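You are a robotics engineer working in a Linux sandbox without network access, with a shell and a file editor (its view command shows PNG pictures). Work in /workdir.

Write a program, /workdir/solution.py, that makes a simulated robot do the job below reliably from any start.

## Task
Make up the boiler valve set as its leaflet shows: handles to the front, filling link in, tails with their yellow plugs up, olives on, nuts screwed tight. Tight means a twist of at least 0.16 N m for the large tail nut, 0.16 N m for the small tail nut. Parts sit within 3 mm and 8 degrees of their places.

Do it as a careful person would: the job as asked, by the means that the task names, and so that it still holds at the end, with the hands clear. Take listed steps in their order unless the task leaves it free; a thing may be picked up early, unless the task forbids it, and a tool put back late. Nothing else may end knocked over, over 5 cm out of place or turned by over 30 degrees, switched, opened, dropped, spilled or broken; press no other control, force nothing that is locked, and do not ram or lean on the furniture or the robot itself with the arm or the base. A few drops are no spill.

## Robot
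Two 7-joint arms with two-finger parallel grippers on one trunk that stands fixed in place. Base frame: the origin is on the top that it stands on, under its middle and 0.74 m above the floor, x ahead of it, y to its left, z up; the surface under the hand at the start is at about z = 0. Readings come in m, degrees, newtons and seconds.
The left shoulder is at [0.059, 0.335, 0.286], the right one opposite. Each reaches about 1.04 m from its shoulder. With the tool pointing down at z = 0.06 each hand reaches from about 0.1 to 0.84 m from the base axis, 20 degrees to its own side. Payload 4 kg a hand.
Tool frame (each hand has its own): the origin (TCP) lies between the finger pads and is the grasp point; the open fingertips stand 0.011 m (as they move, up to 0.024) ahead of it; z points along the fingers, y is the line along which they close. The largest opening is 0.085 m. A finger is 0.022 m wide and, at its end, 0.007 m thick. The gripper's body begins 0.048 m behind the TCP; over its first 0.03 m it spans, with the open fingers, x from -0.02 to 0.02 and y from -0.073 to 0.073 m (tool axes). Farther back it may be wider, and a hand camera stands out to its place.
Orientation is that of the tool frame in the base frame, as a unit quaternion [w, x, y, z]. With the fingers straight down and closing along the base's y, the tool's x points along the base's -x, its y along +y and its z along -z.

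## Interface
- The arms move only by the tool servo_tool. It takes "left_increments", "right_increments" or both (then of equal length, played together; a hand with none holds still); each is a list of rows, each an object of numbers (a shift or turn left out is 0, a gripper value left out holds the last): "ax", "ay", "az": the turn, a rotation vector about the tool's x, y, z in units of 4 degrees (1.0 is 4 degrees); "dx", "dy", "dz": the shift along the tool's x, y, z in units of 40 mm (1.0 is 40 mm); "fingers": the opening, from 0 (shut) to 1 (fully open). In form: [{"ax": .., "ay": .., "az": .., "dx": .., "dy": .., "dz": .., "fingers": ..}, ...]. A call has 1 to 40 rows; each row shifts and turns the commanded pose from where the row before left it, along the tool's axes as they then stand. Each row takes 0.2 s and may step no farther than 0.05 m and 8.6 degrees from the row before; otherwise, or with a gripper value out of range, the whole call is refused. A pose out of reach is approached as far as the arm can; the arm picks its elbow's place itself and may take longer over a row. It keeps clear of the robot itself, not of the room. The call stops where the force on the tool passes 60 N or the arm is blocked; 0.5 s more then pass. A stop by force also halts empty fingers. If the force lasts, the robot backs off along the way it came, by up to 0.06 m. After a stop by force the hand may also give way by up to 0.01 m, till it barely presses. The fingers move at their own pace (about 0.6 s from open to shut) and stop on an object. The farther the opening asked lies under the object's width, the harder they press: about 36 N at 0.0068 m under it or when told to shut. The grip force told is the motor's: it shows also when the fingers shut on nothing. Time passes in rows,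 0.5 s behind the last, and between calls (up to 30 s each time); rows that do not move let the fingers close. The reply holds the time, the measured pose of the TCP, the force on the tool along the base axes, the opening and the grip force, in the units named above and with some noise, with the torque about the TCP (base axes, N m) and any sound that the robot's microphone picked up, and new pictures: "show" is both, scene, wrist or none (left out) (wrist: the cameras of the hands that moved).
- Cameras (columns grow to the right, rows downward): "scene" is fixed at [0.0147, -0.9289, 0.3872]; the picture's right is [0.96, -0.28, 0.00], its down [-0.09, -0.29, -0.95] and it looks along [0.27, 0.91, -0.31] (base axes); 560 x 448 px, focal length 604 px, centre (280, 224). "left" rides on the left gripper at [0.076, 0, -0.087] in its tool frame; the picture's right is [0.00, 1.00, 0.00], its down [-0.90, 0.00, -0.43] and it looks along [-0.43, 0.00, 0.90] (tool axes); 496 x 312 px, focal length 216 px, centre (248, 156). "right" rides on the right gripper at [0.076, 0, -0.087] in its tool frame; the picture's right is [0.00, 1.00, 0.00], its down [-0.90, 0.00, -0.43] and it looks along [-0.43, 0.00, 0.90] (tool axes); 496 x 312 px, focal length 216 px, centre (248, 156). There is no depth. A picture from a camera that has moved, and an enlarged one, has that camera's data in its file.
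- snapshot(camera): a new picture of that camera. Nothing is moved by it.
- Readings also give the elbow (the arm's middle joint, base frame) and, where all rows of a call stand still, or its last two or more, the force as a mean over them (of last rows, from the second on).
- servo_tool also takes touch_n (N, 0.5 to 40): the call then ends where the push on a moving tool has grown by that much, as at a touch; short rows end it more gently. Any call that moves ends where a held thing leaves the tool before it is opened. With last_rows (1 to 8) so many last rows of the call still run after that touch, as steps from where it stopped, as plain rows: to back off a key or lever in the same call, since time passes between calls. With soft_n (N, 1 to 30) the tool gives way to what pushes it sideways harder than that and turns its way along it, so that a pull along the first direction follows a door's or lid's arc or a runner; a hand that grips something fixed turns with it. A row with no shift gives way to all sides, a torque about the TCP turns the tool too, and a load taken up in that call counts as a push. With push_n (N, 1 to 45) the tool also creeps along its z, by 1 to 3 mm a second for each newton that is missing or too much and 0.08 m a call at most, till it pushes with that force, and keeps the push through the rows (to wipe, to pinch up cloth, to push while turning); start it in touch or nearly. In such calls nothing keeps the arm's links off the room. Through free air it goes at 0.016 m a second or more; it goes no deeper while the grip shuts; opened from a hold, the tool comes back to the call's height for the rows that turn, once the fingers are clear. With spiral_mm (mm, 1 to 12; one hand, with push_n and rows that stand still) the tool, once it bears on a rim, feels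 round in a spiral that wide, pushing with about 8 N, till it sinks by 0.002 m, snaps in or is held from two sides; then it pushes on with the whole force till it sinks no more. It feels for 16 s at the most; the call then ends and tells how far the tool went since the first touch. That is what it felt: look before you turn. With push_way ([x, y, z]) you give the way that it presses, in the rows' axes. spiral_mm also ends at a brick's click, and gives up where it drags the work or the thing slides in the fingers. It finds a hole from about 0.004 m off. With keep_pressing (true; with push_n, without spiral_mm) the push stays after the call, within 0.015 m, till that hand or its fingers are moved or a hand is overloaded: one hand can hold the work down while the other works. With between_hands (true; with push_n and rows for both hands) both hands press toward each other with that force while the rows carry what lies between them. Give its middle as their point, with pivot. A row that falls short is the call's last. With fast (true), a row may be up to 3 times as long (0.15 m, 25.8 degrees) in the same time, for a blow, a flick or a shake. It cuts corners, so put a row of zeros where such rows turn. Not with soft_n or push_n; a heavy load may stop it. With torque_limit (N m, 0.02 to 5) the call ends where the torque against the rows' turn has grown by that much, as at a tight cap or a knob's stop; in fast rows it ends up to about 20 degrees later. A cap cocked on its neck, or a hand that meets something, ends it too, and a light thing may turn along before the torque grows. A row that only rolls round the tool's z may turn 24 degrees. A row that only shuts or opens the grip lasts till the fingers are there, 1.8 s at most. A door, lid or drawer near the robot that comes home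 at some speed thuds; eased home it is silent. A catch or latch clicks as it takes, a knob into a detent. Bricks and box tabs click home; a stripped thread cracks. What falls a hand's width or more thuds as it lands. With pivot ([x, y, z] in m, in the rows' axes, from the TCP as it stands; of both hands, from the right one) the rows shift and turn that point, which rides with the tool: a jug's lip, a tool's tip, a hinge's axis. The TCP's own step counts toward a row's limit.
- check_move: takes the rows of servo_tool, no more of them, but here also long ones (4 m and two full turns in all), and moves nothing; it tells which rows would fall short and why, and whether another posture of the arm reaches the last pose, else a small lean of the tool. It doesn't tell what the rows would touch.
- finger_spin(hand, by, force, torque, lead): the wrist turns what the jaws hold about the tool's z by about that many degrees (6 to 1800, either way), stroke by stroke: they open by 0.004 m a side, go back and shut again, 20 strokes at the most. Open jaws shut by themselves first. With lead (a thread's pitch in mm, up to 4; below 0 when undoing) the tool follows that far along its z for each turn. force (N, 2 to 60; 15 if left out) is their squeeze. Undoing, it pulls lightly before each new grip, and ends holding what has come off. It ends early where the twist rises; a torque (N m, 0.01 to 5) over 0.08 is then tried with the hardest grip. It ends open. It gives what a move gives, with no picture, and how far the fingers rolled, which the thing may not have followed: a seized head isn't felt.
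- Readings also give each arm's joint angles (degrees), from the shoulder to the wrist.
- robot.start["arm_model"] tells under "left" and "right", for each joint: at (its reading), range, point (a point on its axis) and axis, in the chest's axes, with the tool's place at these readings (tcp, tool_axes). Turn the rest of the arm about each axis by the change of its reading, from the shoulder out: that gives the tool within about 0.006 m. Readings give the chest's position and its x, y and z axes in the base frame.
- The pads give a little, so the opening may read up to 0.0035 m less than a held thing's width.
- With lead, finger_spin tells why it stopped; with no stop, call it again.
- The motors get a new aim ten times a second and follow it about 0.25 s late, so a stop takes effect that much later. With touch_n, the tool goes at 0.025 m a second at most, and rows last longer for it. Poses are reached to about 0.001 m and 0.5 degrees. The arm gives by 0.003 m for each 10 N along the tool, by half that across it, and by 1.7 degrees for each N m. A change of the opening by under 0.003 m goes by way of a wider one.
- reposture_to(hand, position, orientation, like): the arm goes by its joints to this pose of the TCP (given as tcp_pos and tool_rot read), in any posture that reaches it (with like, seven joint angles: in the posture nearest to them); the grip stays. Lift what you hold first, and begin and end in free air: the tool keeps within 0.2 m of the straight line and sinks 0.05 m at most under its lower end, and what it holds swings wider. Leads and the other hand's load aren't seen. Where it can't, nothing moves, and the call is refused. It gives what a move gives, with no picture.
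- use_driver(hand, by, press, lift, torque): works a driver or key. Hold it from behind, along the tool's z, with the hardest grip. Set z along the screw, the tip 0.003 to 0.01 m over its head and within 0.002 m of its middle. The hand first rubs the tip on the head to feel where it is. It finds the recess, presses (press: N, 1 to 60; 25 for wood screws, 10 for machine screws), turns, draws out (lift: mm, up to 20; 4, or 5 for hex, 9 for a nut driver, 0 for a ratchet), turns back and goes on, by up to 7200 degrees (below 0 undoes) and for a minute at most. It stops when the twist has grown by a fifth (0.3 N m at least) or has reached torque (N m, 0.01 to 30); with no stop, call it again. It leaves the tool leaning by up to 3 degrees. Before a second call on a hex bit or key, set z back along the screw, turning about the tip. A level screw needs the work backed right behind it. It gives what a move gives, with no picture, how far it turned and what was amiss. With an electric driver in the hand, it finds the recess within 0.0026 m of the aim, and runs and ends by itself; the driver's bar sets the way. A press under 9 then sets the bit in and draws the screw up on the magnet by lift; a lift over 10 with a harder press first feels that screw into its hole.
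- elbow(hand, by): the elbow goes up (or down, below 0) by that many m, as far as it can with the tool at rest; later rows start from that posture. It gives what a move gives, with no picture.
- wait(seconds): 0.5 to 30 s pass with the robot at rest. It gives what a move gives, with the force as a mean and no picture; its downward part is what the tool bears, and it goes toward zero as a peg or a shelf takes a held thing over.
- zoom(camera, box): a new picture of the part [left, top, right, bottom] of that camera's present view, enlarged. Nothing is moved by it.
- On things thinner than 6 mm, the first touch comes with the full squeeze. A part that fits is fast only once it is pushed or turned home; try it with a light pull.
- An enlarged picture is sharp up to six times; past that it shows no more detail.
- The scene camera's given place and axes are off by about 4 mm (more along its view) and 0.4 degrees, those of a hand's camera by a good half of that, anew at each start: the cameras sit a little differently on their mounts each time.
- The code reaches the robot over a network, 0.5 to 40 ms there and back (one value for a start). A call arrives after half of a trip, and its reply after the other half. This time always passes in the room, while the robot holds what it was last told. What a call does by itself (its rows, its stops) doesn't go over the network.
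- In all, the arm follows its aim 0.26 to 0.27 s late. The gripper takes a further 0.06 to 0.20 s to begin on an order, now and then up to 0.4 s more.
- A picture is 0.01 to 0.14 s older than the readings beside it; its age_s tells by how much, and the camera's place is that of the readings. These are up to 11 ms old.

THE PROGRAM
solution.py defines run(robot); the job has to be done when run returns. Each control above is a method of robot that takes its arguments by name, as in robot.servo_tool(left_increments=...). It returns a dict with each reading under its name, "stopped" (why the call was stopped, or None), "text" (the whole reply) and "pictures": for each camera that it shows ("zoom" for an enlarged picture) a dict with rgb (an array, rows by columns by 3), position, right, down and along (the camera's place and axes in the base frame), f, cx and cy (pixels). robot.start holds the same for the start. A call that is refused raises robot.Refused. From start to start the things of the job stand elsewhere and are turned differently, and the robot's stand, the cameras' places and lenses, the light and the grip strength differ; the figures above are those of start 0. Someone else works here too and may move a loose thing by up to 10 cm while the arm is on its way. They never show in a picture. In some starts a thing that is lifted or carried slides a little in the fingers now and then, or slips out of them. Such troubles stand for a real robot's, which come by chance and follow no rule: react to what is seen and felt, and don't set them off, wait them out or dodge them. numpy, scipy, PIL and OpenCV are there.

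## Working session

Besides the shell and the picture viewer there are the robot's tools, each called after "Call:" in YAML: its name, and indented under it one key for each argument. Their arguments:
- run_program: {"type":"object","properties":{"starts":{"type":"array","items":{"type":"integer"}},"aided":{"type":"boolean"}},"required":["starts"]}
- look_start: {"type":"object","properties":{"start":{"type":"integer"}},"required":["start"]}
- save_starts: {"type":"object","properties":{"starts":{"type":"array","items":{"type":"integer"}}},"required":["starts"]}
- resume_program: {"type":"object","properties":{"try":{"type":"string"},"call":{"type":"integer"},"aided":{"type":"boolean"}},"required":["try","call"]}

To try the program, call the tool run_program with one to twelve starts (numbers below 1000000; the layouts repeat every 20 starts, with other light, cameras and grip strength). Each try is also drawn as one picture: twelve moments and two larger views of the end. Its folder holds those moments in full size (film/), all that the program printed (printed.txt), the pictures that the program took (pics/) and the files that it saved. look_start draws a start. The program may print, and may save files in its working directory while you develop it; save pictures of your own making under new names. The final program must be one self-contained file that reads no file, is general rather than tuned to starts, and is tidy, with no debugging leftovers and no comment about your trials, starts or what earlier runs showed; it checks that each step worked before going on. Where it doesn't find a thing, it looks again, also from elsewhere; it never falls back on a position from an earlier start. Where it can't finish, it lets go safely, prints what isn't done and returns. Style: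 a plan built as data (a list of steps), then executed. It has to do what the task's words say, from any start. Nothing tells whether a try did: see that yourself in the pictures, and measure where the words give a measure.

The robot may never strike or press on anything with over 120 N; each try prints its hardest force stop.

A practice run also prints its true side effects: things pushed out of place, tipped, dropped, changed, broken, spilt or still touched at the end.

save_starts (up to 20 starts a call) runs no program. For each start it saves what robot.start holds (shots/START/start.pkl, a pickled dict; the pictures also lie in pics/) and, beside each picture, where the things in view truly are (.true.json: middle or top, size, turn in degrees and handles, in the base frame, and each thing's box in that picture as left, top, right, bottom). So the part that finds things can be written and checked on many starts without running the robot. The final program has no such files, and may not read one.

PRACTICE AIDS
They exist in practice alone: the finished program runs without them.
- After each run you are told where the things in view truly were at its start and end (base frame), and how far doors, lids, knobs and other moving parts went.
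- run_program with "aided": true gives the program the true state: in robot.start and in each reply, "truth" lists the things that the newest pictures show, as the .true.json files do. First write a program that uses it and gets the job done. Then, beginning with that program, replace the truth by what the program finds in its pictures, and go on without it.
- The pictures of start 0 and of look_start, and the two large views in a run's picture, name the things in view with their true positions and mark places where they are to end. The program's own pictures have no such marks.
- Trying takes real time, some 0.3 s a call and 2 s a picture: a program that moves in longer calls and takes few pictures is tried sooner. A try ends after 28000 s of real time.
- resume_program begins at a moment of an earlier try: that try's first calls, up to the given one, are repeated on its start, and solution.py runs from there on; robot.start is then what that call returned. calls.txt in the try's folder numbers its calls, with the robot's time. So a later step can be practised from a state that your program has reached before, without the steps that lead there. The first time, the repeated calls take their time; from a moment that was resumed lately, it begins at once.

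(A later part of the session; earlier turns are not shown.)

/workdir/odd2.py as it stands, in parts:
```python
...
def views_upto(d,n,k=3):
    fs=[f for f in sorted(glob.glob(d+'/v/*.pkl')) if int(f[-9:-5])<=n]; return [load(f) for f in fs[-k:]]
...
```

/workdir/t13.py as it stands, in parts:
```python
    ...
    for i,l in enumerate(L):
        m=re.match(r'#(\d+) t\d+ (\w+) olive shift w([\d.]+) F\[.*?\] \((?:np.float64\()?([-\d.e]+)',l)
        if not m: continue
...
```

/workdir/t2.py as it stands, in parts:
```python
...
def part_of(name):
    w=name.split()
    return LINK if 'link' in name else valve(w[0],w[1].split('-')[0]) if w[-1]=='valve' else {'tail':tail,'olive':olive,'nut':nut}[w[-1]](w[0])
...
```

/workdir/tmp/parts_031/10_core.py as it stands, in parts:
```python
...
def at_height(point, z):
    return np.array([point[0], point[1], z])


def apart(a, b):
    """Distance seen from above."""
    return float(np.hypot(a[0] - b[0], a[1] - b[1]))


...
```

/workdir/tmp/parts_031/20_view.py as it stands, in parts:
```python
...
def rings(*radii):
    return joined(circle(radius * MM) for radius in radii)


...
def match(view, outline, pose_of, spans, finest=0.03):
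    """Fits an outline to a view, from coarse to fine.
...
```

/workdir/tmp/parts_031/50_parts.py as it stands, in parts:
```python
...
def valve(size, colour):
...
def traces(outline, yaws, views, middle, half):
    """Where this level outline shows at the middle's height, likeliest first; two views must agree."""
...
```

View /workdir/tmp/a.png

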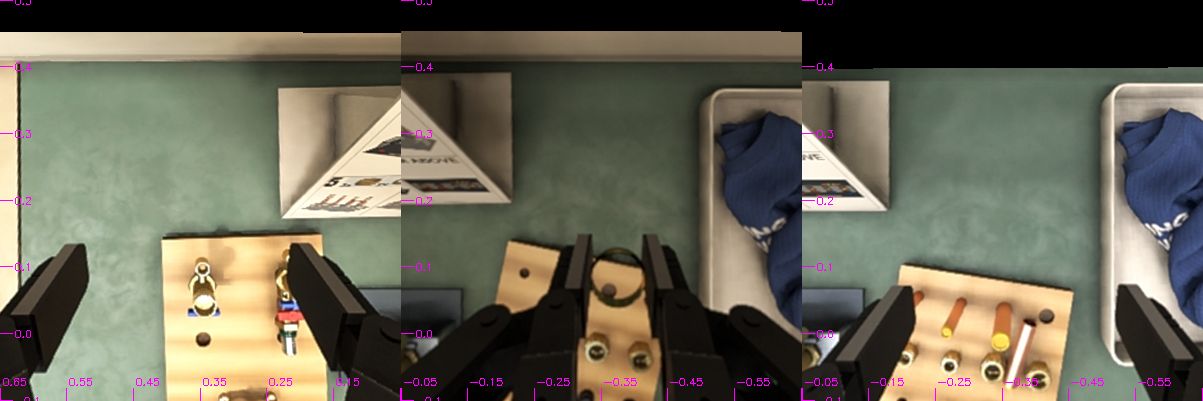

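```bash
cd /workdir
python3 - <<'E'
import glob,re,collections,numpy as np
S=collections.defaultdict(list);D=collections.defaultdict(list);C=collections.defaultdict(list)
for d in sorted(glob.glob('runs/029_*')+glob.glob('runs/031_*')):
    L=open(d+'/dbg.txt').read().replace('np.float64','').split('\n')
    for i,l in enumerate(L):
        m=re.match(r'#\d+ t\d+ .*?(valve|tail|olive|nut|link) hover .*?\] \(\(?([-\d.e]+)\)?, ([\d.]+)\)',l)
        if m: S[m.group(1)].append(float(m.group(3))); C[m.group(1)].append(float(m.group(2)))
        m=re.match(r'#\d+ t\d+ .*?(valve|tail|olive|nut|link) down .*\] ([-\d.e]+)',l)
        if m and ' down ' not in L[i+1]: D[m.group(1)].append(float(m.group(2)))
for k in S: print(k,len(S[k]),'score',np.round(np.sort(S[k])[:9],2),'down',np.round(np.sort(D[k])[[0,len(D[k])//2]],1),np.round(np.sort(D[k])[-6:],1),'creep',np.round(np.sort(C[k])[[0,-4,-3,-2,-1]],1))
E
grep -h "nut" runs/031_start4[02]/dbg.txt | grep -E "tight|torque" | sed -E 's/F\[[^]]*\]//; s/np.float64//' | cut -c1-90; cat t2.py | head -20; cat odd2.py; cat t12.py
```

```text
valve 60 score [0.43 0.53 0.56 0.56 0.57 0.58 0.59 0.6  0.6 ] down [-0.6  0.5] [ 1.2  1.2  4.7  5.8  6.2 11. ] creep [-1.4  4.9  5.6 14.4 16. ]
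link 13 score [0.21 0.3  0.35 0.36 0.38 0.39 0.39 0.39 0.41] down [-2.2  0.7] [0.7 0.7 0.7 1.  1.1 1.8] creep [-4.4 -0.5 -0.4 -0.2 12.3]
tail 57 score [0.29 0.32 0.34 0.35 0.38 0.39 0.4  0.42 0.43] down [-0.4  0.7] [ 1.7  1.9  2.1  2.5 13.3 13.9] creep [-1.6  0.6  0.8  2.5  5.1]
olive 56 score [0.17 0.18 0.18 0.21 0.22 0.29 0.32 0.41 0.44] down [1.1 7.4] [75.6 76.  76.9 78.1 78.9 79.9] creep [-3.6  1.5  2.3  2.8  3.3]
nut 30 score [0.38 0.55 0.59 0.59 0.62 0.63 0.65 0.66 0.66] down [-3.4  4.7] [6.2 6.2 6.3 7.  7.2 7.7] creep [-2.3  0.2  0.3  0.5  5.6]
#625 t773 large nut stroke w30.2  (1435, 'stopped in row 20 (right hand): the torque grew 
#629 t777 large nut tight w38.2  (array([-0.19,  0.04,  0.  ]), 0.3764841814489761)
#729 t914 small nut stroke w23.1  (1451, 'stopped in row 25 (right hand): the torque grew 
#733 t917 small nut tight w29.9  (array([-0.56, -0.28,  0.  ]), 0.466634556241493)
#831 t1052 small nut stroke w23.0  (1452, 'stopped in row 25 (right hand): the torque grew
#835 t1055 small nut tight w29.7  (array([-0.24, -0.75,  0.  ]), 0.4434646792101174)
#927 t1192 large nut stroke w30.2  (1433, 'stopped in row 19 (right hand): the torque grew
#931 t1195 large nut tight w38.2  (array([ 0.39, -0.64,  0.  ]), 0.4180566028646846)
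#630 t766 large nut stroke w31.2  (1435, 'stopped in row 20 (right hand): the torque grew 
#634 t770 large nut tight w37.9  (array([-0.54, -0.98,  0.  ]), 0.41844600128554493)
#729 t904 small nut stroke w23.2  (1451, 'stopped in row 25 (right hand): the torque grew 
#733 t907 small nut tight w29.6  (array([-0.3 ,  0.21,  0.  ]), 0.4552673322294169)
#829 t1042 small nut stroke w23.2  (1450, 'stopped in row 25 (right hand): the torque grew
#833 t1045 small nut tight w29.8  (array([-0.45, -0.79,  0.  ]), 0.46357358913824065)
#930 t1182 large nut stroke w30.0  (1436, 'stopped in row 20 (right hand): the torque grew
#934 t1185 large nut tight w38.0  (array([-0.07,  0.39,  0.  ]), 0.40815859396991155)
from exp import *
import glob,time
def part_of(name):
    w=name.split()
    return LINK if 'link' in name else valve(w[0],w[1].split('-')[0]) if w[-1]=='valve' else {'tail':tail,'olive':olive,'nut':nut}[w[-1]](w[0])
def top_of(t,p):
    c=np.r_[t['centre'][:2],p.waiting]
    return c+heading(t['yaw']+90)*(0.0045 if 'red' in t['name'] else -0.008) if p.family=='valve' else c
ALL=[valve(s,c) for s in('large','small') for c in ('red','blue')]+[f(s) for f in (tail,olive,nut) for s in ('large','small')]+[LINK]
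if __name__=='__main__':
  for n in range(1,7):
    j0=spot_jig(load(f'runs/019_start{n}/v/start.pkl'),[(JIG_TOP,circle(r-0.0005)) for r in HOLE_RADII]); print(n,j0)
    out=[];t0=time.time()
    for f in sorted(glob.glob(f'runs/019_start{n}/v/h_*.pkl')):
        v=load(f); t=v.truth; p=part_of(t['name']); c=top_of(t,p)
        r=recognise(v,p,c+[0.002,-0.001,0],t['yaw']+94,0.005)
        if r is None: out.append(p.name+' NONE'); continue
        if p.family in('valve','link','nut'): out.append('%s %.1f'%(p.family[0],wrap(r[1]-t['yaw']-(90 if p.family!='nut' else 0),60 if p.family=='nut' else 360)))
        if p.family=='link': out.append('(%.2f)'%match_level(v,link_outline(),r[0],0.001,r[1])[2])
        for q in ALL:
from exp import *
import glob,ast
from t2 import part_of
def views_upto(d,n,k=3):
    fs=[f for f in sorted(glob.glob(d+'/v/*.pkl')) if int(f[-9:-5])<=n]; return [load(f) for f in fs[-k:]]
def cases(run='030'):
    for d in sorted(glob.glob(f'runs/{run}_start*')):
        wide=None
        for l in open(d+'/dbg.txt'):
            w=l.split(' ',2)
            if w[0]=='WIDE': wide=(views_upto(d,int(w[1])),np.array(ast.literal_eval(w[2])))
            if w[0]=='CLOSE': t=ast.literal_eval(w[2]); yield d[-7:],t,part_of(t['name']),wide,views_upto(d,int(w[1]))
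if __name__=='__main__':
    ims=[];lab=[]
    for d,t,p,wide,close in cases():
        if (p.family=='nut' and t['tilt']>4) or (p.family=='olive' and 4<t['tilt']<170) or p.family=='link' and t['centre'][2]>0.035:
            for v in close[:2]: ims.append(v.rgb[:,60:436]); lab.append(f"{d} {p.name} {t['tilt']}")
    show(ims,'tmp/a.png',6,0.66,lab); print(len(ims))
from odd2 import *
import sys
views=views_upto('runs/029_start22',1207); mid=np.array([0.32,-0.27,0.03]); k=int(sys.argv[1])
S=small_sightings(olive('large'),views,mid,lambda p:True)
for q in [nut('large'),nut('small'),olive('large'),olive('small')][k::2]:
    out=[]
    for s in S:
        r=identify(q,views,s.top); out.append(f"{r.score:.2f}/{r.tilt:.0f}/{r.top[2]*1000:.0f} b{r.brass:.2f}" if r else '-')
    print(q.name,*out)
```

```bash
cd /workdir; cat > t14.py <<'E'
# scores of standing things in the wide views
from odd2 import *
import re,collections
from t2 import top_of
kinds=[valve('large','red'),valve('small','red')]+[f(s) for f in (tail,nut,olive) for s in('large','small')]
true=collections.defaultdict(list); false=collections.defaultdict(list); N=0
for d in sorted(glob.glob('runs/031_*')):
    done=[]
    for l in open(d+'/dbg.txt'):
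        m=re.match(r'#(\d+) .* strays .*?\] \(array\(\[(.*?)\]',l)
        if not m: continue
        pt=np.array([float(x) for x in m.group(2).split(',')])/1000
        if pt[2]<0.1 or any(apart(pt,q)<0.02 for q in done): continue
        done.append(pt); N+=1
        V=views_upto(d,int(m.group(1))); T=[t for v in V for t in v.truth if t['name'].split()[-1] in('valve','tail','nut','olive','link')]
        for k in kinds:
            for s in islice(traces(rings(*k.rough),[0],V,at_height(pt,k.waiting),0.12),8):
                near=[t for t in T if apart(t['centre'],s.top)<0.014 and t['tilt']<5 and t['centre'][2]<0.055]
                if any(part_of(t['name']).name.split()[::2 if k.colour else 1]==k.name.split()[::2 if k.colour else 1] for t in near): true[k.name].append(s.score)
                elif not any(part_of(t['name']).waiting>k.waiting-0.005 for t in near) and abs(s.top[1]-pt[1])<0.1: false[k.name].append(s.score)
print(N)
for k in kinds: print(k.name,len(true[k.name]),np.sort(true[k.name])[:6],'false',np.sort(false[k.name])[-8:])
E
OMP_NUM_THREADS=1 python3 t14.py
```

```text
25
large red valve 6 [0.32 0.33 0.35 0.54 0.54 0.6 ] false [0.43 0.43 0.44 0.45 0.46 0.48 0.48 0.48]
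small red valve 3 [0.58 0.6  0.66] false [0.49 0.5  0.51 0.51 0.53 0.54 0.56 0.61]
large tail 3 [0.24 0.25 0.57] false [0.46 0.47 0.48 0.49 0.49 0.5  0.56 0.57]
small tail 3 [0.47 0.49 0.53] false [0.51 0.52 0.53 0.53 0.54 0.54 0.63 0.66]
large nut 8 [0.25 0.27 0.57 0.62 0.68 0.77] false [0.36 0.37 0.38 0.43 0.65 0.7  0.72 0.74]
small nut 21 [0.4  0.47 0.56 0.56 0.62 0.63] false [0.53 0.53 0.56 0.56 0.57 0.58 0.58 0.63]
large olive 6 [0.27 0.28 0.32 0.32 0.66 0.67] false [0.5  0.5  0.52 0.53 0.56 0.56 0.56 0.59]
small olive 4 [0.22 0.58 0.62 0.65] false [0.49 0.49 0.5  0.5  0.53 0.55 0.57 0.58]
```

```bash
cd /workdir && ls && wc -l parts/*.py && cat parts/10_core.py parts/20_view.py
```

```text
__pycache__
ba.py
ba2.py
ba3.py
build.py
cal0.pkl
dbg.sh
dev.py
devrun.py
drop.py
dropplan.py
droptest.py
ed.py
exp.py
hist.py
lg.sh
main.py
mont.py
odd.py
odd2.py
parts
pics
rec.py
runs
sh.py
shots
solution.py
start0
t1.py
t10.py
t11.py
t12.py
t13.py
t14.py
t2.py
t3.py
t4.py
t5.py
t6.py
t7.py
t8.py
t9.py
tmp
   74 parts/10_core.py
  191 parts/20_view.py
  173 parts/30_arm.py
   79 parts/40_jig.py
  176 parts/50_parts.py
  238 parts/55_strays.py
  553 parts/60_job.py
 1484 total
"""Makes up the boiler valve set: valves, filling link, tails, olives and nuts, in the leaflet's order."""
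from copy import copy
from dataclasses import dataclass, replace
from itertools import chain, combinations, islice, product

import cv2
import numpy as np
from scipy.ndimage import distance_transform_edt, gaussian_filter1d, maximum_filter
from scipy.optimize import least_squares
from scipy.spatial.transform import Rotation

MM = 0.001
UP = np.array([0.0, 0.0, 1.0])


class Trouble(Exception):
    """A step did not come out as it should."""


class Missing(Trouble):
    """A part was looked for everywhere and not found."""


# ---------------------------------------------------------------- geometry

def turn(axis, degrees):
    axis = np.asarray(axis, float)
    return Rotation.from_rotvec(axis / np.linalg.norm(axis) * np.radians(degrees)).as_matrix()


def down(yaw, pitch=0.0):
    """Tool axes with the fingers down and the camera towards `yaw` degrees, pitched about the closing axis."""
    return turn(UP, yaw) @ np.diag([1.0, -1.0, -1.0]) @ turn((0, 1, 0), pitch)


def heading(degrees):
    return np.array([np.cos(np.radians(degrees)), np.sin(np.radians(degrees)), 0.0])


def bearing(vector):
    return float(np.degrees(np.arctan2(vector[1], vector[0])))


def wrap(degrees, period=360.0):
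    return (degrees + period / 2) % period - period / 2


def at_height(point, z):
    return np.array([point[0], point[1], z])


def apart(a, b):
    """Distance seen from above."""
    return float(np.hypot(a[0] - b[0], a[1] - b[1]))


def unit(vectors):
    return vectors / np.maximum(np.linalg.norm(vectors, axis=-1, keepdims=True), 1e-9)


def rotvec(axes):
    return np.degrees(Rotation.from_matrix(axes).as_rotvec())


def from_rotvec(degrees):
    return Rotation.from_rotvec(np.radians(degrees)).as_matrix()


def yaw_and_lean(axes):
    """Splits tool axes into the turn about the vertical and the lean (a rotation vector) that follows it."""
    across = np.cross(-UP, axes[:, 2])
    lean = from_rotvec(across * np.degrees(np.arccos(np.clip(-axes[2, 2], -1, 1))) / max(np.linalg.norm(across), 1e-9))
    yaw = bearing((lean.T @ axes)[:, 0])
    return yaw, rotvec(down(yaw).T @ axes)


# ---------------------------------------------------------------- pictures

CAMERA_PLACE = np.array([0.0757, 0.0, -0.0873])
CAMERA_AXES = turn((0, 1, 0), -25.5) @ np.array([[0.0, -1.0, 0.0], [1.0, 0.0, 0.0], [0.0, 0.0, 1.0]])


class View:
    """A hand camera's picture with its pose; `mount` corrects the camera's seat (shift and turn)."""

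    def __init__(self, picture, tcp, width, mount):
        told = np.stack([picture["right"], picture["down"], picture["along"]], axis=1)
        self.tool = Rotation.from_matrix(told).as_matrix() @ CAMERA_AXES.T
        self.tcp, self.width = np.array(tcp), width
        self.rgb = np.asarray(picture["rgb"], np.float32)
        self.f, self.centre = picture["f"], np.array([picture["cx"], picture["cy"]])
        self.seat(mount)

    def seat(self, mount):
        self.eye = self.tcp + self.tool @ (CAMERA_PLACE + mount[:3])
        self.axes = self.tool @ from_rotvec(mount[3:]) @ CAMERA_AXES

    def project(self, points):
        local = (np.asarray(points) - self.eye) @ self.axes
        return self.centre + self.f * local[..., :2] / np.maximum(local[..., 2:], 1e-4)

    def rays(self, pixels):
        flat = (np.asarray(pixels, float) - self.centre) / self.f
        return np.concatenate([flat, np.ones(flat.shape[:-1] + (1,))], axis=-1) @ self.axes.T

    def on_level(self, pixels, z):
        rays = self.rays(pixels)
        return self.eye + rays * (z - self.eye[2]) / rays[..., 2:]

    def inside(self, pixels, margin=1.0):
        rows, columns = self.rgb.shape[:2]
        return np.all((pixels > margin) & (pixels < np.array([columns, rows]) - margin), axis=-1)

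    def crop(self, point, radius, grain):
        """The part of the picture around the point, shrunk till a pixel spans `grain` there."""
        span = np.linalg.norm(point - self.eye) / self.f
        scale, middle = min(1.0, span / grain), self.project(point)
        size = np.array(self.rgb.shape[1::-1])
        left, top = np.clip(middle - 1.3 * radius / span, 0, size - 16).astype(int)
        right, bottom = np.clip(middle + 1.3 * radius / span, (left + 16, top + 16), size).astype(int)
        part = copy(self)
        part.rgb = cv2.resize(self.rgb[top:bottom, left:right], None, fx=scale, fy=scale, interpolation=cv2.INTER_AREA)
        part.f, part.centre = self.f * scale, (self.centre - (left, top)) * scale
        return part

    def sample(self, points, image=None):
        """Colours at the given points in space."""
        pixels = (self.project(points) - 0.5).astype(np.float32)
        grid = pixels.reshape(-1, pixels.shape[-2], 2)
        image = self.rgb if image is None else image
        values = cv2.remap(image, grid[..., 0], grid[..., 1], cv2.INTER_CUBIC, borderMode=cv2.BORDER_REPLICATE)
        return values.reshape(pixels.shape[:-1] + image.shape[2:])


class Plan:
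    """A view redrawn as seen from straight above, true to scale at one height."""

    def __init__(self, view, middle, half, step):
        xs, ys = (np.arange(-h, h + step / 2, step) for h in np.broadcast_to(half, 2))
        self.step = step
        self.points = np.asarray(middle) + np.stack(np.meshgrid(xs, ys, [0.0], indexing="ij"), axis=-1)[:, :, 0]
        self.rgb = np.clip(view.sample(self.points), 0, 255)
        self.seen = view.inside(view.project(self.points))
        self.edges = edge_field(self.rgb, 1.0) * self.seen[..., None]

    def follows(self, outline, yaw=0.0):
        """For each place, how well the outline would follow edges if it stood there."""
        points, ways = (rows @ turn(UP, yaw).T for rows in (outline.points / self.step, outline.ways))
        reach = int(np.abs(points[:, :2]).max()) + 3
        along, across = (np.exp(-(np.arange(-reach, reach + 1) - points[:, [k]]) ** 2) for k in (0, 1))
        twice = 2 * np.arctan2(ways[:, [1]], -ways[:, [0]])
        kernels = ((along * wave(twice)).T @ across / (np.pi * len(points)) for wave in (np.cos, np.sin))
        return sum(cv2.filter2D(self.edges[..., k], -1, kernel.astype(np.float32), borderType=cv2.BORDER_CONSTANT)
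                   for k, kernel in enumerate(kernels))

    def peaks(self, score, least, spacing):
        """Local bests of a score map, best first, as (place, score)."""
        best = (score == maximum_filter(score, 2 * int(spacing / self.step) + 1)) & (score > least)
        return sorted(zip(self.points[best], score[best].tolist()), key=lambda found: -found[1])


def edge_field(rgb, blur):
    """Edge direction (as twice its angle), with a strength that levels off so that glints do not rule."""
    smooth = cv2.GaussianBlur(np.sqrt(np.maximum(rgb, 0) + 8), (0, 0), blur)
    du, dv = (cv2.Scharr(smooth, cv2.CV_32F, *order) * blur / 32 for order in ((1, 0), (0, 1)))
    strength = (du * du + dv * dv).sum(-1)
    twice = np.stack([(du * du - dv * dv).sum(-1), 2 * (du * dv).sum(-1)], axis=-1)
    return (twice / (np.sqrt(strength + 0.01) * (np.sqrt(strength) + 0.5))[..., None]).astype(np.float32)


class Outline:
    """Points on a part's edges with the edges' directions, in the part's own frame."""

    def __init__(self, points, ways):
        self.points, self.ways = np.asarray(points, float), np.asarray(ways, float)

    def only(self, keep):
        return Outline(self.points[keep], self.ways[keep])

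    def moved(self, shift, axes=np.eye(3)):
        return Outline(np.asarray(shift) + self.points @ axes.T, self.ways @ axes.T)


def joined(outlines):
    outlines = list(outlines)
    return Outline(np.vstack([each.points for each in outlines]), np.vstack([each.ways for each in outlines]))


def circle(radius, count=60):
    angles = np.linspace(0, 2 * np.pi, count, endpoint=False)
    cos, sin = np.cos(angles), np.sin(angles)
    return Outline(radius * np.c_[cos, sin, 0 * cos], np.c_[-sin, cos, 0 * cos])


def rings(*radii):
    return joined(circle(radius * MM) for radius in radii)


def stroke(start, end, count=12):
    start, end = np.asarray(start, float), np.asarray(end, float)
    way = (end - start) / np.linalg.norm(end - start)
    return Outline(np.linspace(start, end, count), np.tile(way, (count, 1)))


def agreement(view, edges, points, ways):
    """How well the picture's edges run along the given ones, point by point."""
    pixels = view.project(points)
    du, dv = np.moveaxis(view.project(points + ways * 0.2 * MM) - pixels, -1, 0)
    grid = (pixels - 0.5).astype(np.float32).reshape(-1, pixels.shape[-2], 2)
    found = cv2.remap(edges, grid[..., 0], grid[..., 1], cv2.INTER_LINEAR).reshape(pixels.shape)
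    return (found[..., 0] * (dv * dv - du * du) - found[..., 1] * 2 * du * dv) / (du * du + dv * dv + 1e-12)


def match(view, outline, pose_of, spans, finest=0.03):
    """Fits an outline to a view, from coarse to fine.

    pose_of turns rows of parameters, scaled so that 1 moves the outline by about a millimetre, into
    places and axes. The search covers +-spans. Gives the best parameters and their score (0 to 1).
    """
    spans = np.asarray(spans, float)
    best = np.zeros((1, len(spans)))
    pixel = np.linalg.norm(pose_of(best)[0][0] - view.eye) / view.f / MM
    step = max(0.3, (np.prod(2 * spans) / 6000) ** (1 / len(spans)))
    offsets = [np.arange(-np.ceil(span / step), np.ceil(span / step) + 1) for span in spans]
    blur = None
    while True:
        if blur != (blur := max(1.0, 0.6 * step / pixel)):
            edges = edge_field(view.rgb, blur)
        grid = np.stack(np.meshgrid(*offsets), axis=-1).reshape(-1, len(spans))
        trials = (best[:, None] + grid * step).reshape(-1, len(spans))
        places, axes = pose_of(trials)
        axes = np.swapaxes(axes, -1, -2)
        scores = agreement(view, edges, places[:, None] + outline.points @ axes, outline.ways @ axes
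                           + np.zeros((len(trials), 1, 3))).mean(-1)
        order = np.argsort(-scores)
        if step < finest:
            return trials[order[0]], float(scores[order[0]])
        best = trials[order[:1]]
        for trial in trials[order[:300]]:
            if len(best) < (5 if step > 0.2 else 1) and np.abs(best - trial).max(1).min() > 2.5 * step:
                best = np.r_[best, [trial]]
        step, offsets = step / 2, [np.arange(-2, 3)] * len(spans)


def match_level(view, outline, place, reach, yaw=0.0, swing=0.0):
    """Place and yaw of an upright part of known height, searched within `reach` and `swing`, and how sure that is."""
    scale = np.degrees(MM / np.abs(outline.points[:, :2]).max())

    def pose_of(rows):
        yaws = yaw + scale * rows[:, 2:].sum(1, keepdims=True)
        return place + np.c_[rows[:, :2], np.zeros(len(rows))] * MM, from_rotvec(yaws * UP)

    best, score = match(view, outline, pose_of, [reach / MM] * 2 + [swing / scale] * (swing > 0))
    return place + np.r_[best[:2], 0] * MM, yaw + scale * best[2:].sum(), score


HUES = {"red": (0, 12, 0.28), "blue": (222, 20, 0.3), "green": (150, 25, 0.5), "yellow": (43, 16, 0.62),
        "brass": (38, 32, 0.22)}


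def coloured(rgb, colour):
    """Which pixels have this colour."""
    middle, spread, least = HUES[colour]
    hue, saturation, value = np.moveaxis(cv2.cvtColor(np.clip(rgb, 0, 255).astype(np.float32), cv2.COLOR_RGB2HSV), -1, 0)
    return (np.abs(wrap(hue - middle)) < spread) & (saturation > least) & (value > 35)
```

```bash
cd /workdir && cat parts/30_arm.py parts/40_jig.py
```

```text
# ---------------------------------------------------------------- arms

FULL_OPENING = 0.085
FINGER_WIDTH = 0.022
WRIST_BACK = 0.325
CROSSING = 0.26
HAND_BALLS = np.array([(0, -35, -5, 15), (0, 35, -5, 15), (0, -45, -50, 22), (0, 45, -50, 22), (0, 0, -65, 25),
                       (0, 0, -115, 42), (0, 0, -170, 48), (76, 0, -87, 26)]) * MM


def fingertip(width):
    """How far the fingertips stand ahead of the TCP at this opening."""
    return 0.024 - 0.0569 + np.sqrt(0.0572 ** 2 - (width / 2 - 0.0058) ** 2)


class Arm:
    def __init__(self, robot, side, shared):
        self.robot, self.side, self.shared = robot, side, shared
        self.mount = np.zeros(6)
        model = robot.start["arm_model"][side]
        self.way = 1 if side == "left" else -1
        self.shoulder = np.array(model["point"][1]) + np.array(robot.start["chest position"])
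        self.aim = self.pose()

    def reading(self, name):
        return self.shared["reply"][f"{self.side}_{name}"]

    def pose(self):
        w, x, y, z = self.reading("tool_rot")
        return np.array(self.reading("tcp_pos")), Rotation.from_quat([x, y, z, w]).as_matrix()

    @property
    def tcp(self):
        return self.pose()[0]

    @property
    def axes(self):
        return self.pose()[1]

    @property
    def width(self):
        return self.reading("width")

    def call(self, name, **arguments):
        try:
            return getattr(self.robot, name)(**arguments)
        except self.robot.Refused as refusal:
            raise Trouble(f"the {self.side} arm refused a move: {refusal}") from refusal

    def act(self, name, **arguments):
        self.shared["reply"] = self.call(name, **arguments)
        return self.shared["reply"]

    def play(self, poses, width=None, rest=0, **options):
        """Runs through the poses, one row each. Tells whether a limit given in the options ended the move."""
        poses = list(poses)
        poses += [poses[-1] if poses else self.aim] * rest
        for first in range(0, len(poses), 40):
            rows, (place, axes) = [], self.aim
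            for next_place, next_axes in poses[first:first + 40]:
                values = np.r_[axes.T @ (next_place - place) / 0.04, rotvec(axes.T @ next_axes) / 4]
                rows.append(dict(zip(("dx", "dy", "dz", "ax", "ay", "az"), map(float, values))))
                if width is not None:
                    rows[-1]["fingers"] = float(np.clip(width / FULL_OPENING, 0, 1))
                place, axes = next_place, next_axes
            reply = self.act("servo_tool", **{f"{self.side}_increments": rows}, **options)
            self.aim = (place, axes)
            if reply["stopped"] or np.linalg.norm(self.tcp - place) > 0.02:
                self.aim = self.pose()
                if reply["stopped"] and {"touch_n", "torque_limit"} & set(options):
                    return reply["stopped"]
                raise Trouble(f"the {self.side} arm did not get through: {reply['stopped'] or 'out of reach'}")
        return None

    def outward(self, place):
        return bearing(place - self.shoulder)

    def line(self, place, axes=None, step=0.04, swing=7.5, start=None):
        """Poses along a straight line from the present aim; the hand turns the way round that its wrist allows."""
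        start = start or self.aim
        ends = []
        for end_place, end_axes in (start, (place, start[1] if axes is None else axes)):
            yaw, lean = yaw_and_lean(end_axes)
            ends.append(np.r_[end_place, self.outward(end_place) + wrap(yaw - self.outward(end_place)), lean])
        way = ends[1] - ends[0]
        count = max(1, int(np.ceil(max(np.linalg.norm(way[:3]) / step, np.linalg.norm(way[3:]) / swing))))
        stages = (ends[0] + way * k / count for k in range(1, count + 1))
        return [(stage[:3], down(stage[3]) @ from_rotvec(stage[4:])) for stage in stages]

    @property
    def yaw(self):
        outward = self.outward(self.tcp)
        return outward + wrap(yaw_and_lean(self.axes)[0] - outward)

    def rolling(self, yaw, step=20):
        """Poses that roll the upright hand from its present aim to this yaw."""
        start = self.yaw + wrap(yaw_and_lean(self.aim[1])[0] - self.yaw)
        stages = np.linspace(start, yaw, 1 + max(1, int(np.ceil(abs(yaw - start) / step))))
        return [(self.aim[0], down(stage)) for stage in stages[1:]]

    def travel(self, place, axes, height, width=None):
        """Goes up to the height, across, and down to the place."""
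        poses = [self.aim]
        if self.aim[0][2] < height - 2 * MM:
            poses += self.line(at_height(self.aim[0], height), step=0.03)
        poses += self.line(at_height(place, max(height, place[2])), axes, start=poses[-1])
        poses += self.line(place, step=0.025, start=poses[-1])
        return self.play(poses[1:], width)

    def cross(self, place, axes, width):
        """Takes the empty hand high over to the place by the joints, which also brings the elbow back on top."""
        if apart(self.aim[0], place) > 0.15 or abs(self.reading("joint angles")[2]) > 40:
            self.move(at_height(self.aim[0], max(self.aim[0][2], CROSSING)), step=0.03)
            outward, yaw = self.outward(place), yaw_and_lean(axes)[0]
            x, y, z, w = Rotation.from_matrix(axes).as_quat().tolist()
            self.act("reposture_to", hand=self.side, position=at_height(place, max(place[2], CROSSING)).tolist(),
                      orientation=[w, x, y, z], like=[-self.way * outward, 10, 0, 110, 0, 60, -self.way * wrap(yaw - outward)])
            self.aim = self.pose()
        return self.travel(place, axes, min(CROSSING, max(self.aim[0][2], place[2])), width)

    def lookout(self, x, y):
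        """A place high over the table, as near to this one as the arm goes with ease."""
        out = np.array([np.clip(x, 0.16, 0.5), y, 0.29]) - self.shoulder
        return self.shoulder + out * min(1.0, 0.57 / np.linalg.norm(out))

    def reaches(self, point, yaw, pitch):
        """Whether the wrist would be neither too near the shoulder nor too far."""
        return 0.268 < np.linalg.norm(point - down(yaw, pitch)[:, 2] * WRIST_BACK - self.shoulder) < 0.68

    def reach_pitch(self, point, yaw):
        """The least pitch with which the hand reaches the point."""
        for pitch in sorted(range(-44, 45, 2), key=abs):
            if self.reaches(point, yaw, pitch):
                return pitch
        raise Trouble(f"a place is out of the {self.side} arm's reach")

    def move(self, place, axes=None, width=None, step=0.04, rest=0, **options):
        return self.play(self.line(np.asarray(place, float), axes, step), width, rest, **options)

    def fingers(self, width):
        self.play([self.aim], width)
        return self.width

    def picture(self):
        self.play([], rest=1, show="wrist")
        return View(self.shared["reply"]["pictures"][self.side], self.tcp, self.width, self.mount)

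    def close_up(self, point, radius):
        """An enlarged picture of a ball of this radius about the point."""
        self.play([], rest=1)
        lens = self.robot.start["pictures"][self.side]
        rows, columns = lens["rgb"].shape[:2]
        place, axes = self.pose()
        local = (axes.T @ (point - place) - CAMERA_PLACE - self.mount[:3]) @ CAMERA_AXES
        pixel = np.array([lens["cx"], lens["cy"]]) + lens["f"] * local[:2] / local[2]
        high = np.clip(lens["f"] * radius * np.linalg.norm(local) / local[2] ** 2, rows / 12, rows / 2)
        half = np.array([high * columns / rows, high])
        pixel = np.clip(pixel, half, np.array([columns, rows]) - half)
        box = [int(round(v)) for v in np.r_[pixel - half, pixel + half]]
        reply = self.call("zoom", camera=self.side, box=box)
        return View(reply["pictures"]["zoom"], place, self.width, self.mount)

    def settle(self, place, axes, within=0.3 * MM, tries=6):
        """Goes to the pose and trims the aim until the hand really stands there, as seen from above."""
        self.move(place, axes, rest=1)
        for _ in range(tries):
            tcp, held = self.pose()
            lean = rotvec(axes @ held.T)
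            if apart(place, tcp) < within and np.linalg.norm(lean) < 0.35:
                break
            self.play([(self.aim[0] + 0.6 * (place - tcp), from_rotvec(0.6 * lean) @ self.aim[1])])


# ---------------------------------------------------------------- the jig

JIG_TOP = 0.050
HOLE_PITCH = 0.066
HOLE_RADII = (0.0146, 0.0126, 0.0126, 0.0146)


@dataclass
class Jig:
    """`yaw` points from the jig's front to its back; its holes count from the left."""
    middle: np.ndarray
    yaw: float

    def hole(self, number):
        return self.middle + heading(self.yaw + 90) * (1.5 - number) * HOLE_PITCH


def spot_jig(view, tops):
    """The jig by the row of round tops that its four places show (height and outline of each), or None."""
    maps = []
    for height, outline in tops:
        plan = Plan(view, at_height(view.eye, height), (0.25, 0.3), MM)
        maps.append(np.sqrt(np.maximum(plan.follows(outline), 0)))
    best, found = 0.0, None
    for yaw in np.arange(-45, 45, 0.5):
        total = 0
        for number, scores in enumerate(maps):
            dx, dy = Jig(np.zeros(3), yaw).hole(number)[:2] / plan.step
            total = total + cv2.warpAffine(scores, np.array([[1, 0, -dy], [0, 1, -dx]]), scores.shape[::-1])
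        if total.max() > best:
            best, found = total.max(), Jig(at_height(plan.points.reshape(-1, 3)[total.argmax()], JIG_TOP), yaw)
    return found if best > 2.2 else None


def hole_middle(view, place, radius):
    """The pixel at the middle of one of the jig's holes, from its dark-to-light rim; None if it is hidden."""
    spokes = circle(1.0, count=72).points
    grey, pixel = view.rgb.mean(-1), np.linalg.norm(place - view.eye) / view.f
    fit = np.r_[place[:2], radius]
    for span in (8 * MM, 3 * MM, 2 * MM):
        steps = np.linspace(-span, span, 81)
        points = at_height(fit, JIG_TOP) + spokes[:, None] * (fit[2] + steps)[:, None]
        rise = gaussian_filter1d(view.sample(points, grey), 0.25 * MM / (steps[1] - steps[0]), axis=1, order=1)
        usable = view.inside(view.project(points)).all(1) & (rise.max(1) > 0.3 * np.median(rise.max(1)))
        if usable.sum() < 60:
            return None
        rim = points[np.arange(len(points)), rise.argmax(1)][usable, :2]
        result = least_squares(lambda v: (np.linalg.norm(rim - v[:2], axis=1) - v[2]) / MM, fit,
                               loss="cauchy", f_scale=0.2, x_scale=MM)
        fit = result.x
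    if np.mean(np.abs(result.fun) * MM < 0.55 * pixel) < 0.8 or abs(fit[2] - radius) > 1.5 * pixel:
        return None
    return view.project(at_height(fit, JIG_TOP))


def calibrate(views, jig):
    """Finds the camera's seat on the hand and the jig's place together, from views of the jig from all sides."""
    def jig_of(values):
        return Jig(np.r_[values[6:8], JIG_TOP], values[8])

    def misfit(values):
        for view in views:
            view.seat(values[:6])
        errors = [(view.project(jig_of(values).hole(number)) - pixel) / 0.15 for view, number, pixel in sightings]
        return np.r_[np.ravel(errors), values[:3] / (3 * MM), values[3:6] / 0.5]

    values = np.r_[np.zeros(6), jig.middle[:2], jig.yaw]
    for _ in range(2):
        sightings = [(view, number, hole_middle(view, jig_of(values).hole(number), radius))
                     for view in views for number, radius in enumerate(HOLE_RADII)]
        sightings = [sighting for sighting in sightings if sighting[2] is not None]
        if len(sightings) < 2 * len(views):
            raise Trouble("the jig's holes cannot be made out")
        result = least_squares(misfit, values, loss="soft_l1", x_scale=[MM] * 3 + [0.3] * 3 + [MM, MM, 0.3])
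        values = result.x
        misfit(values)
    return values[:6], jig_of(values)
```

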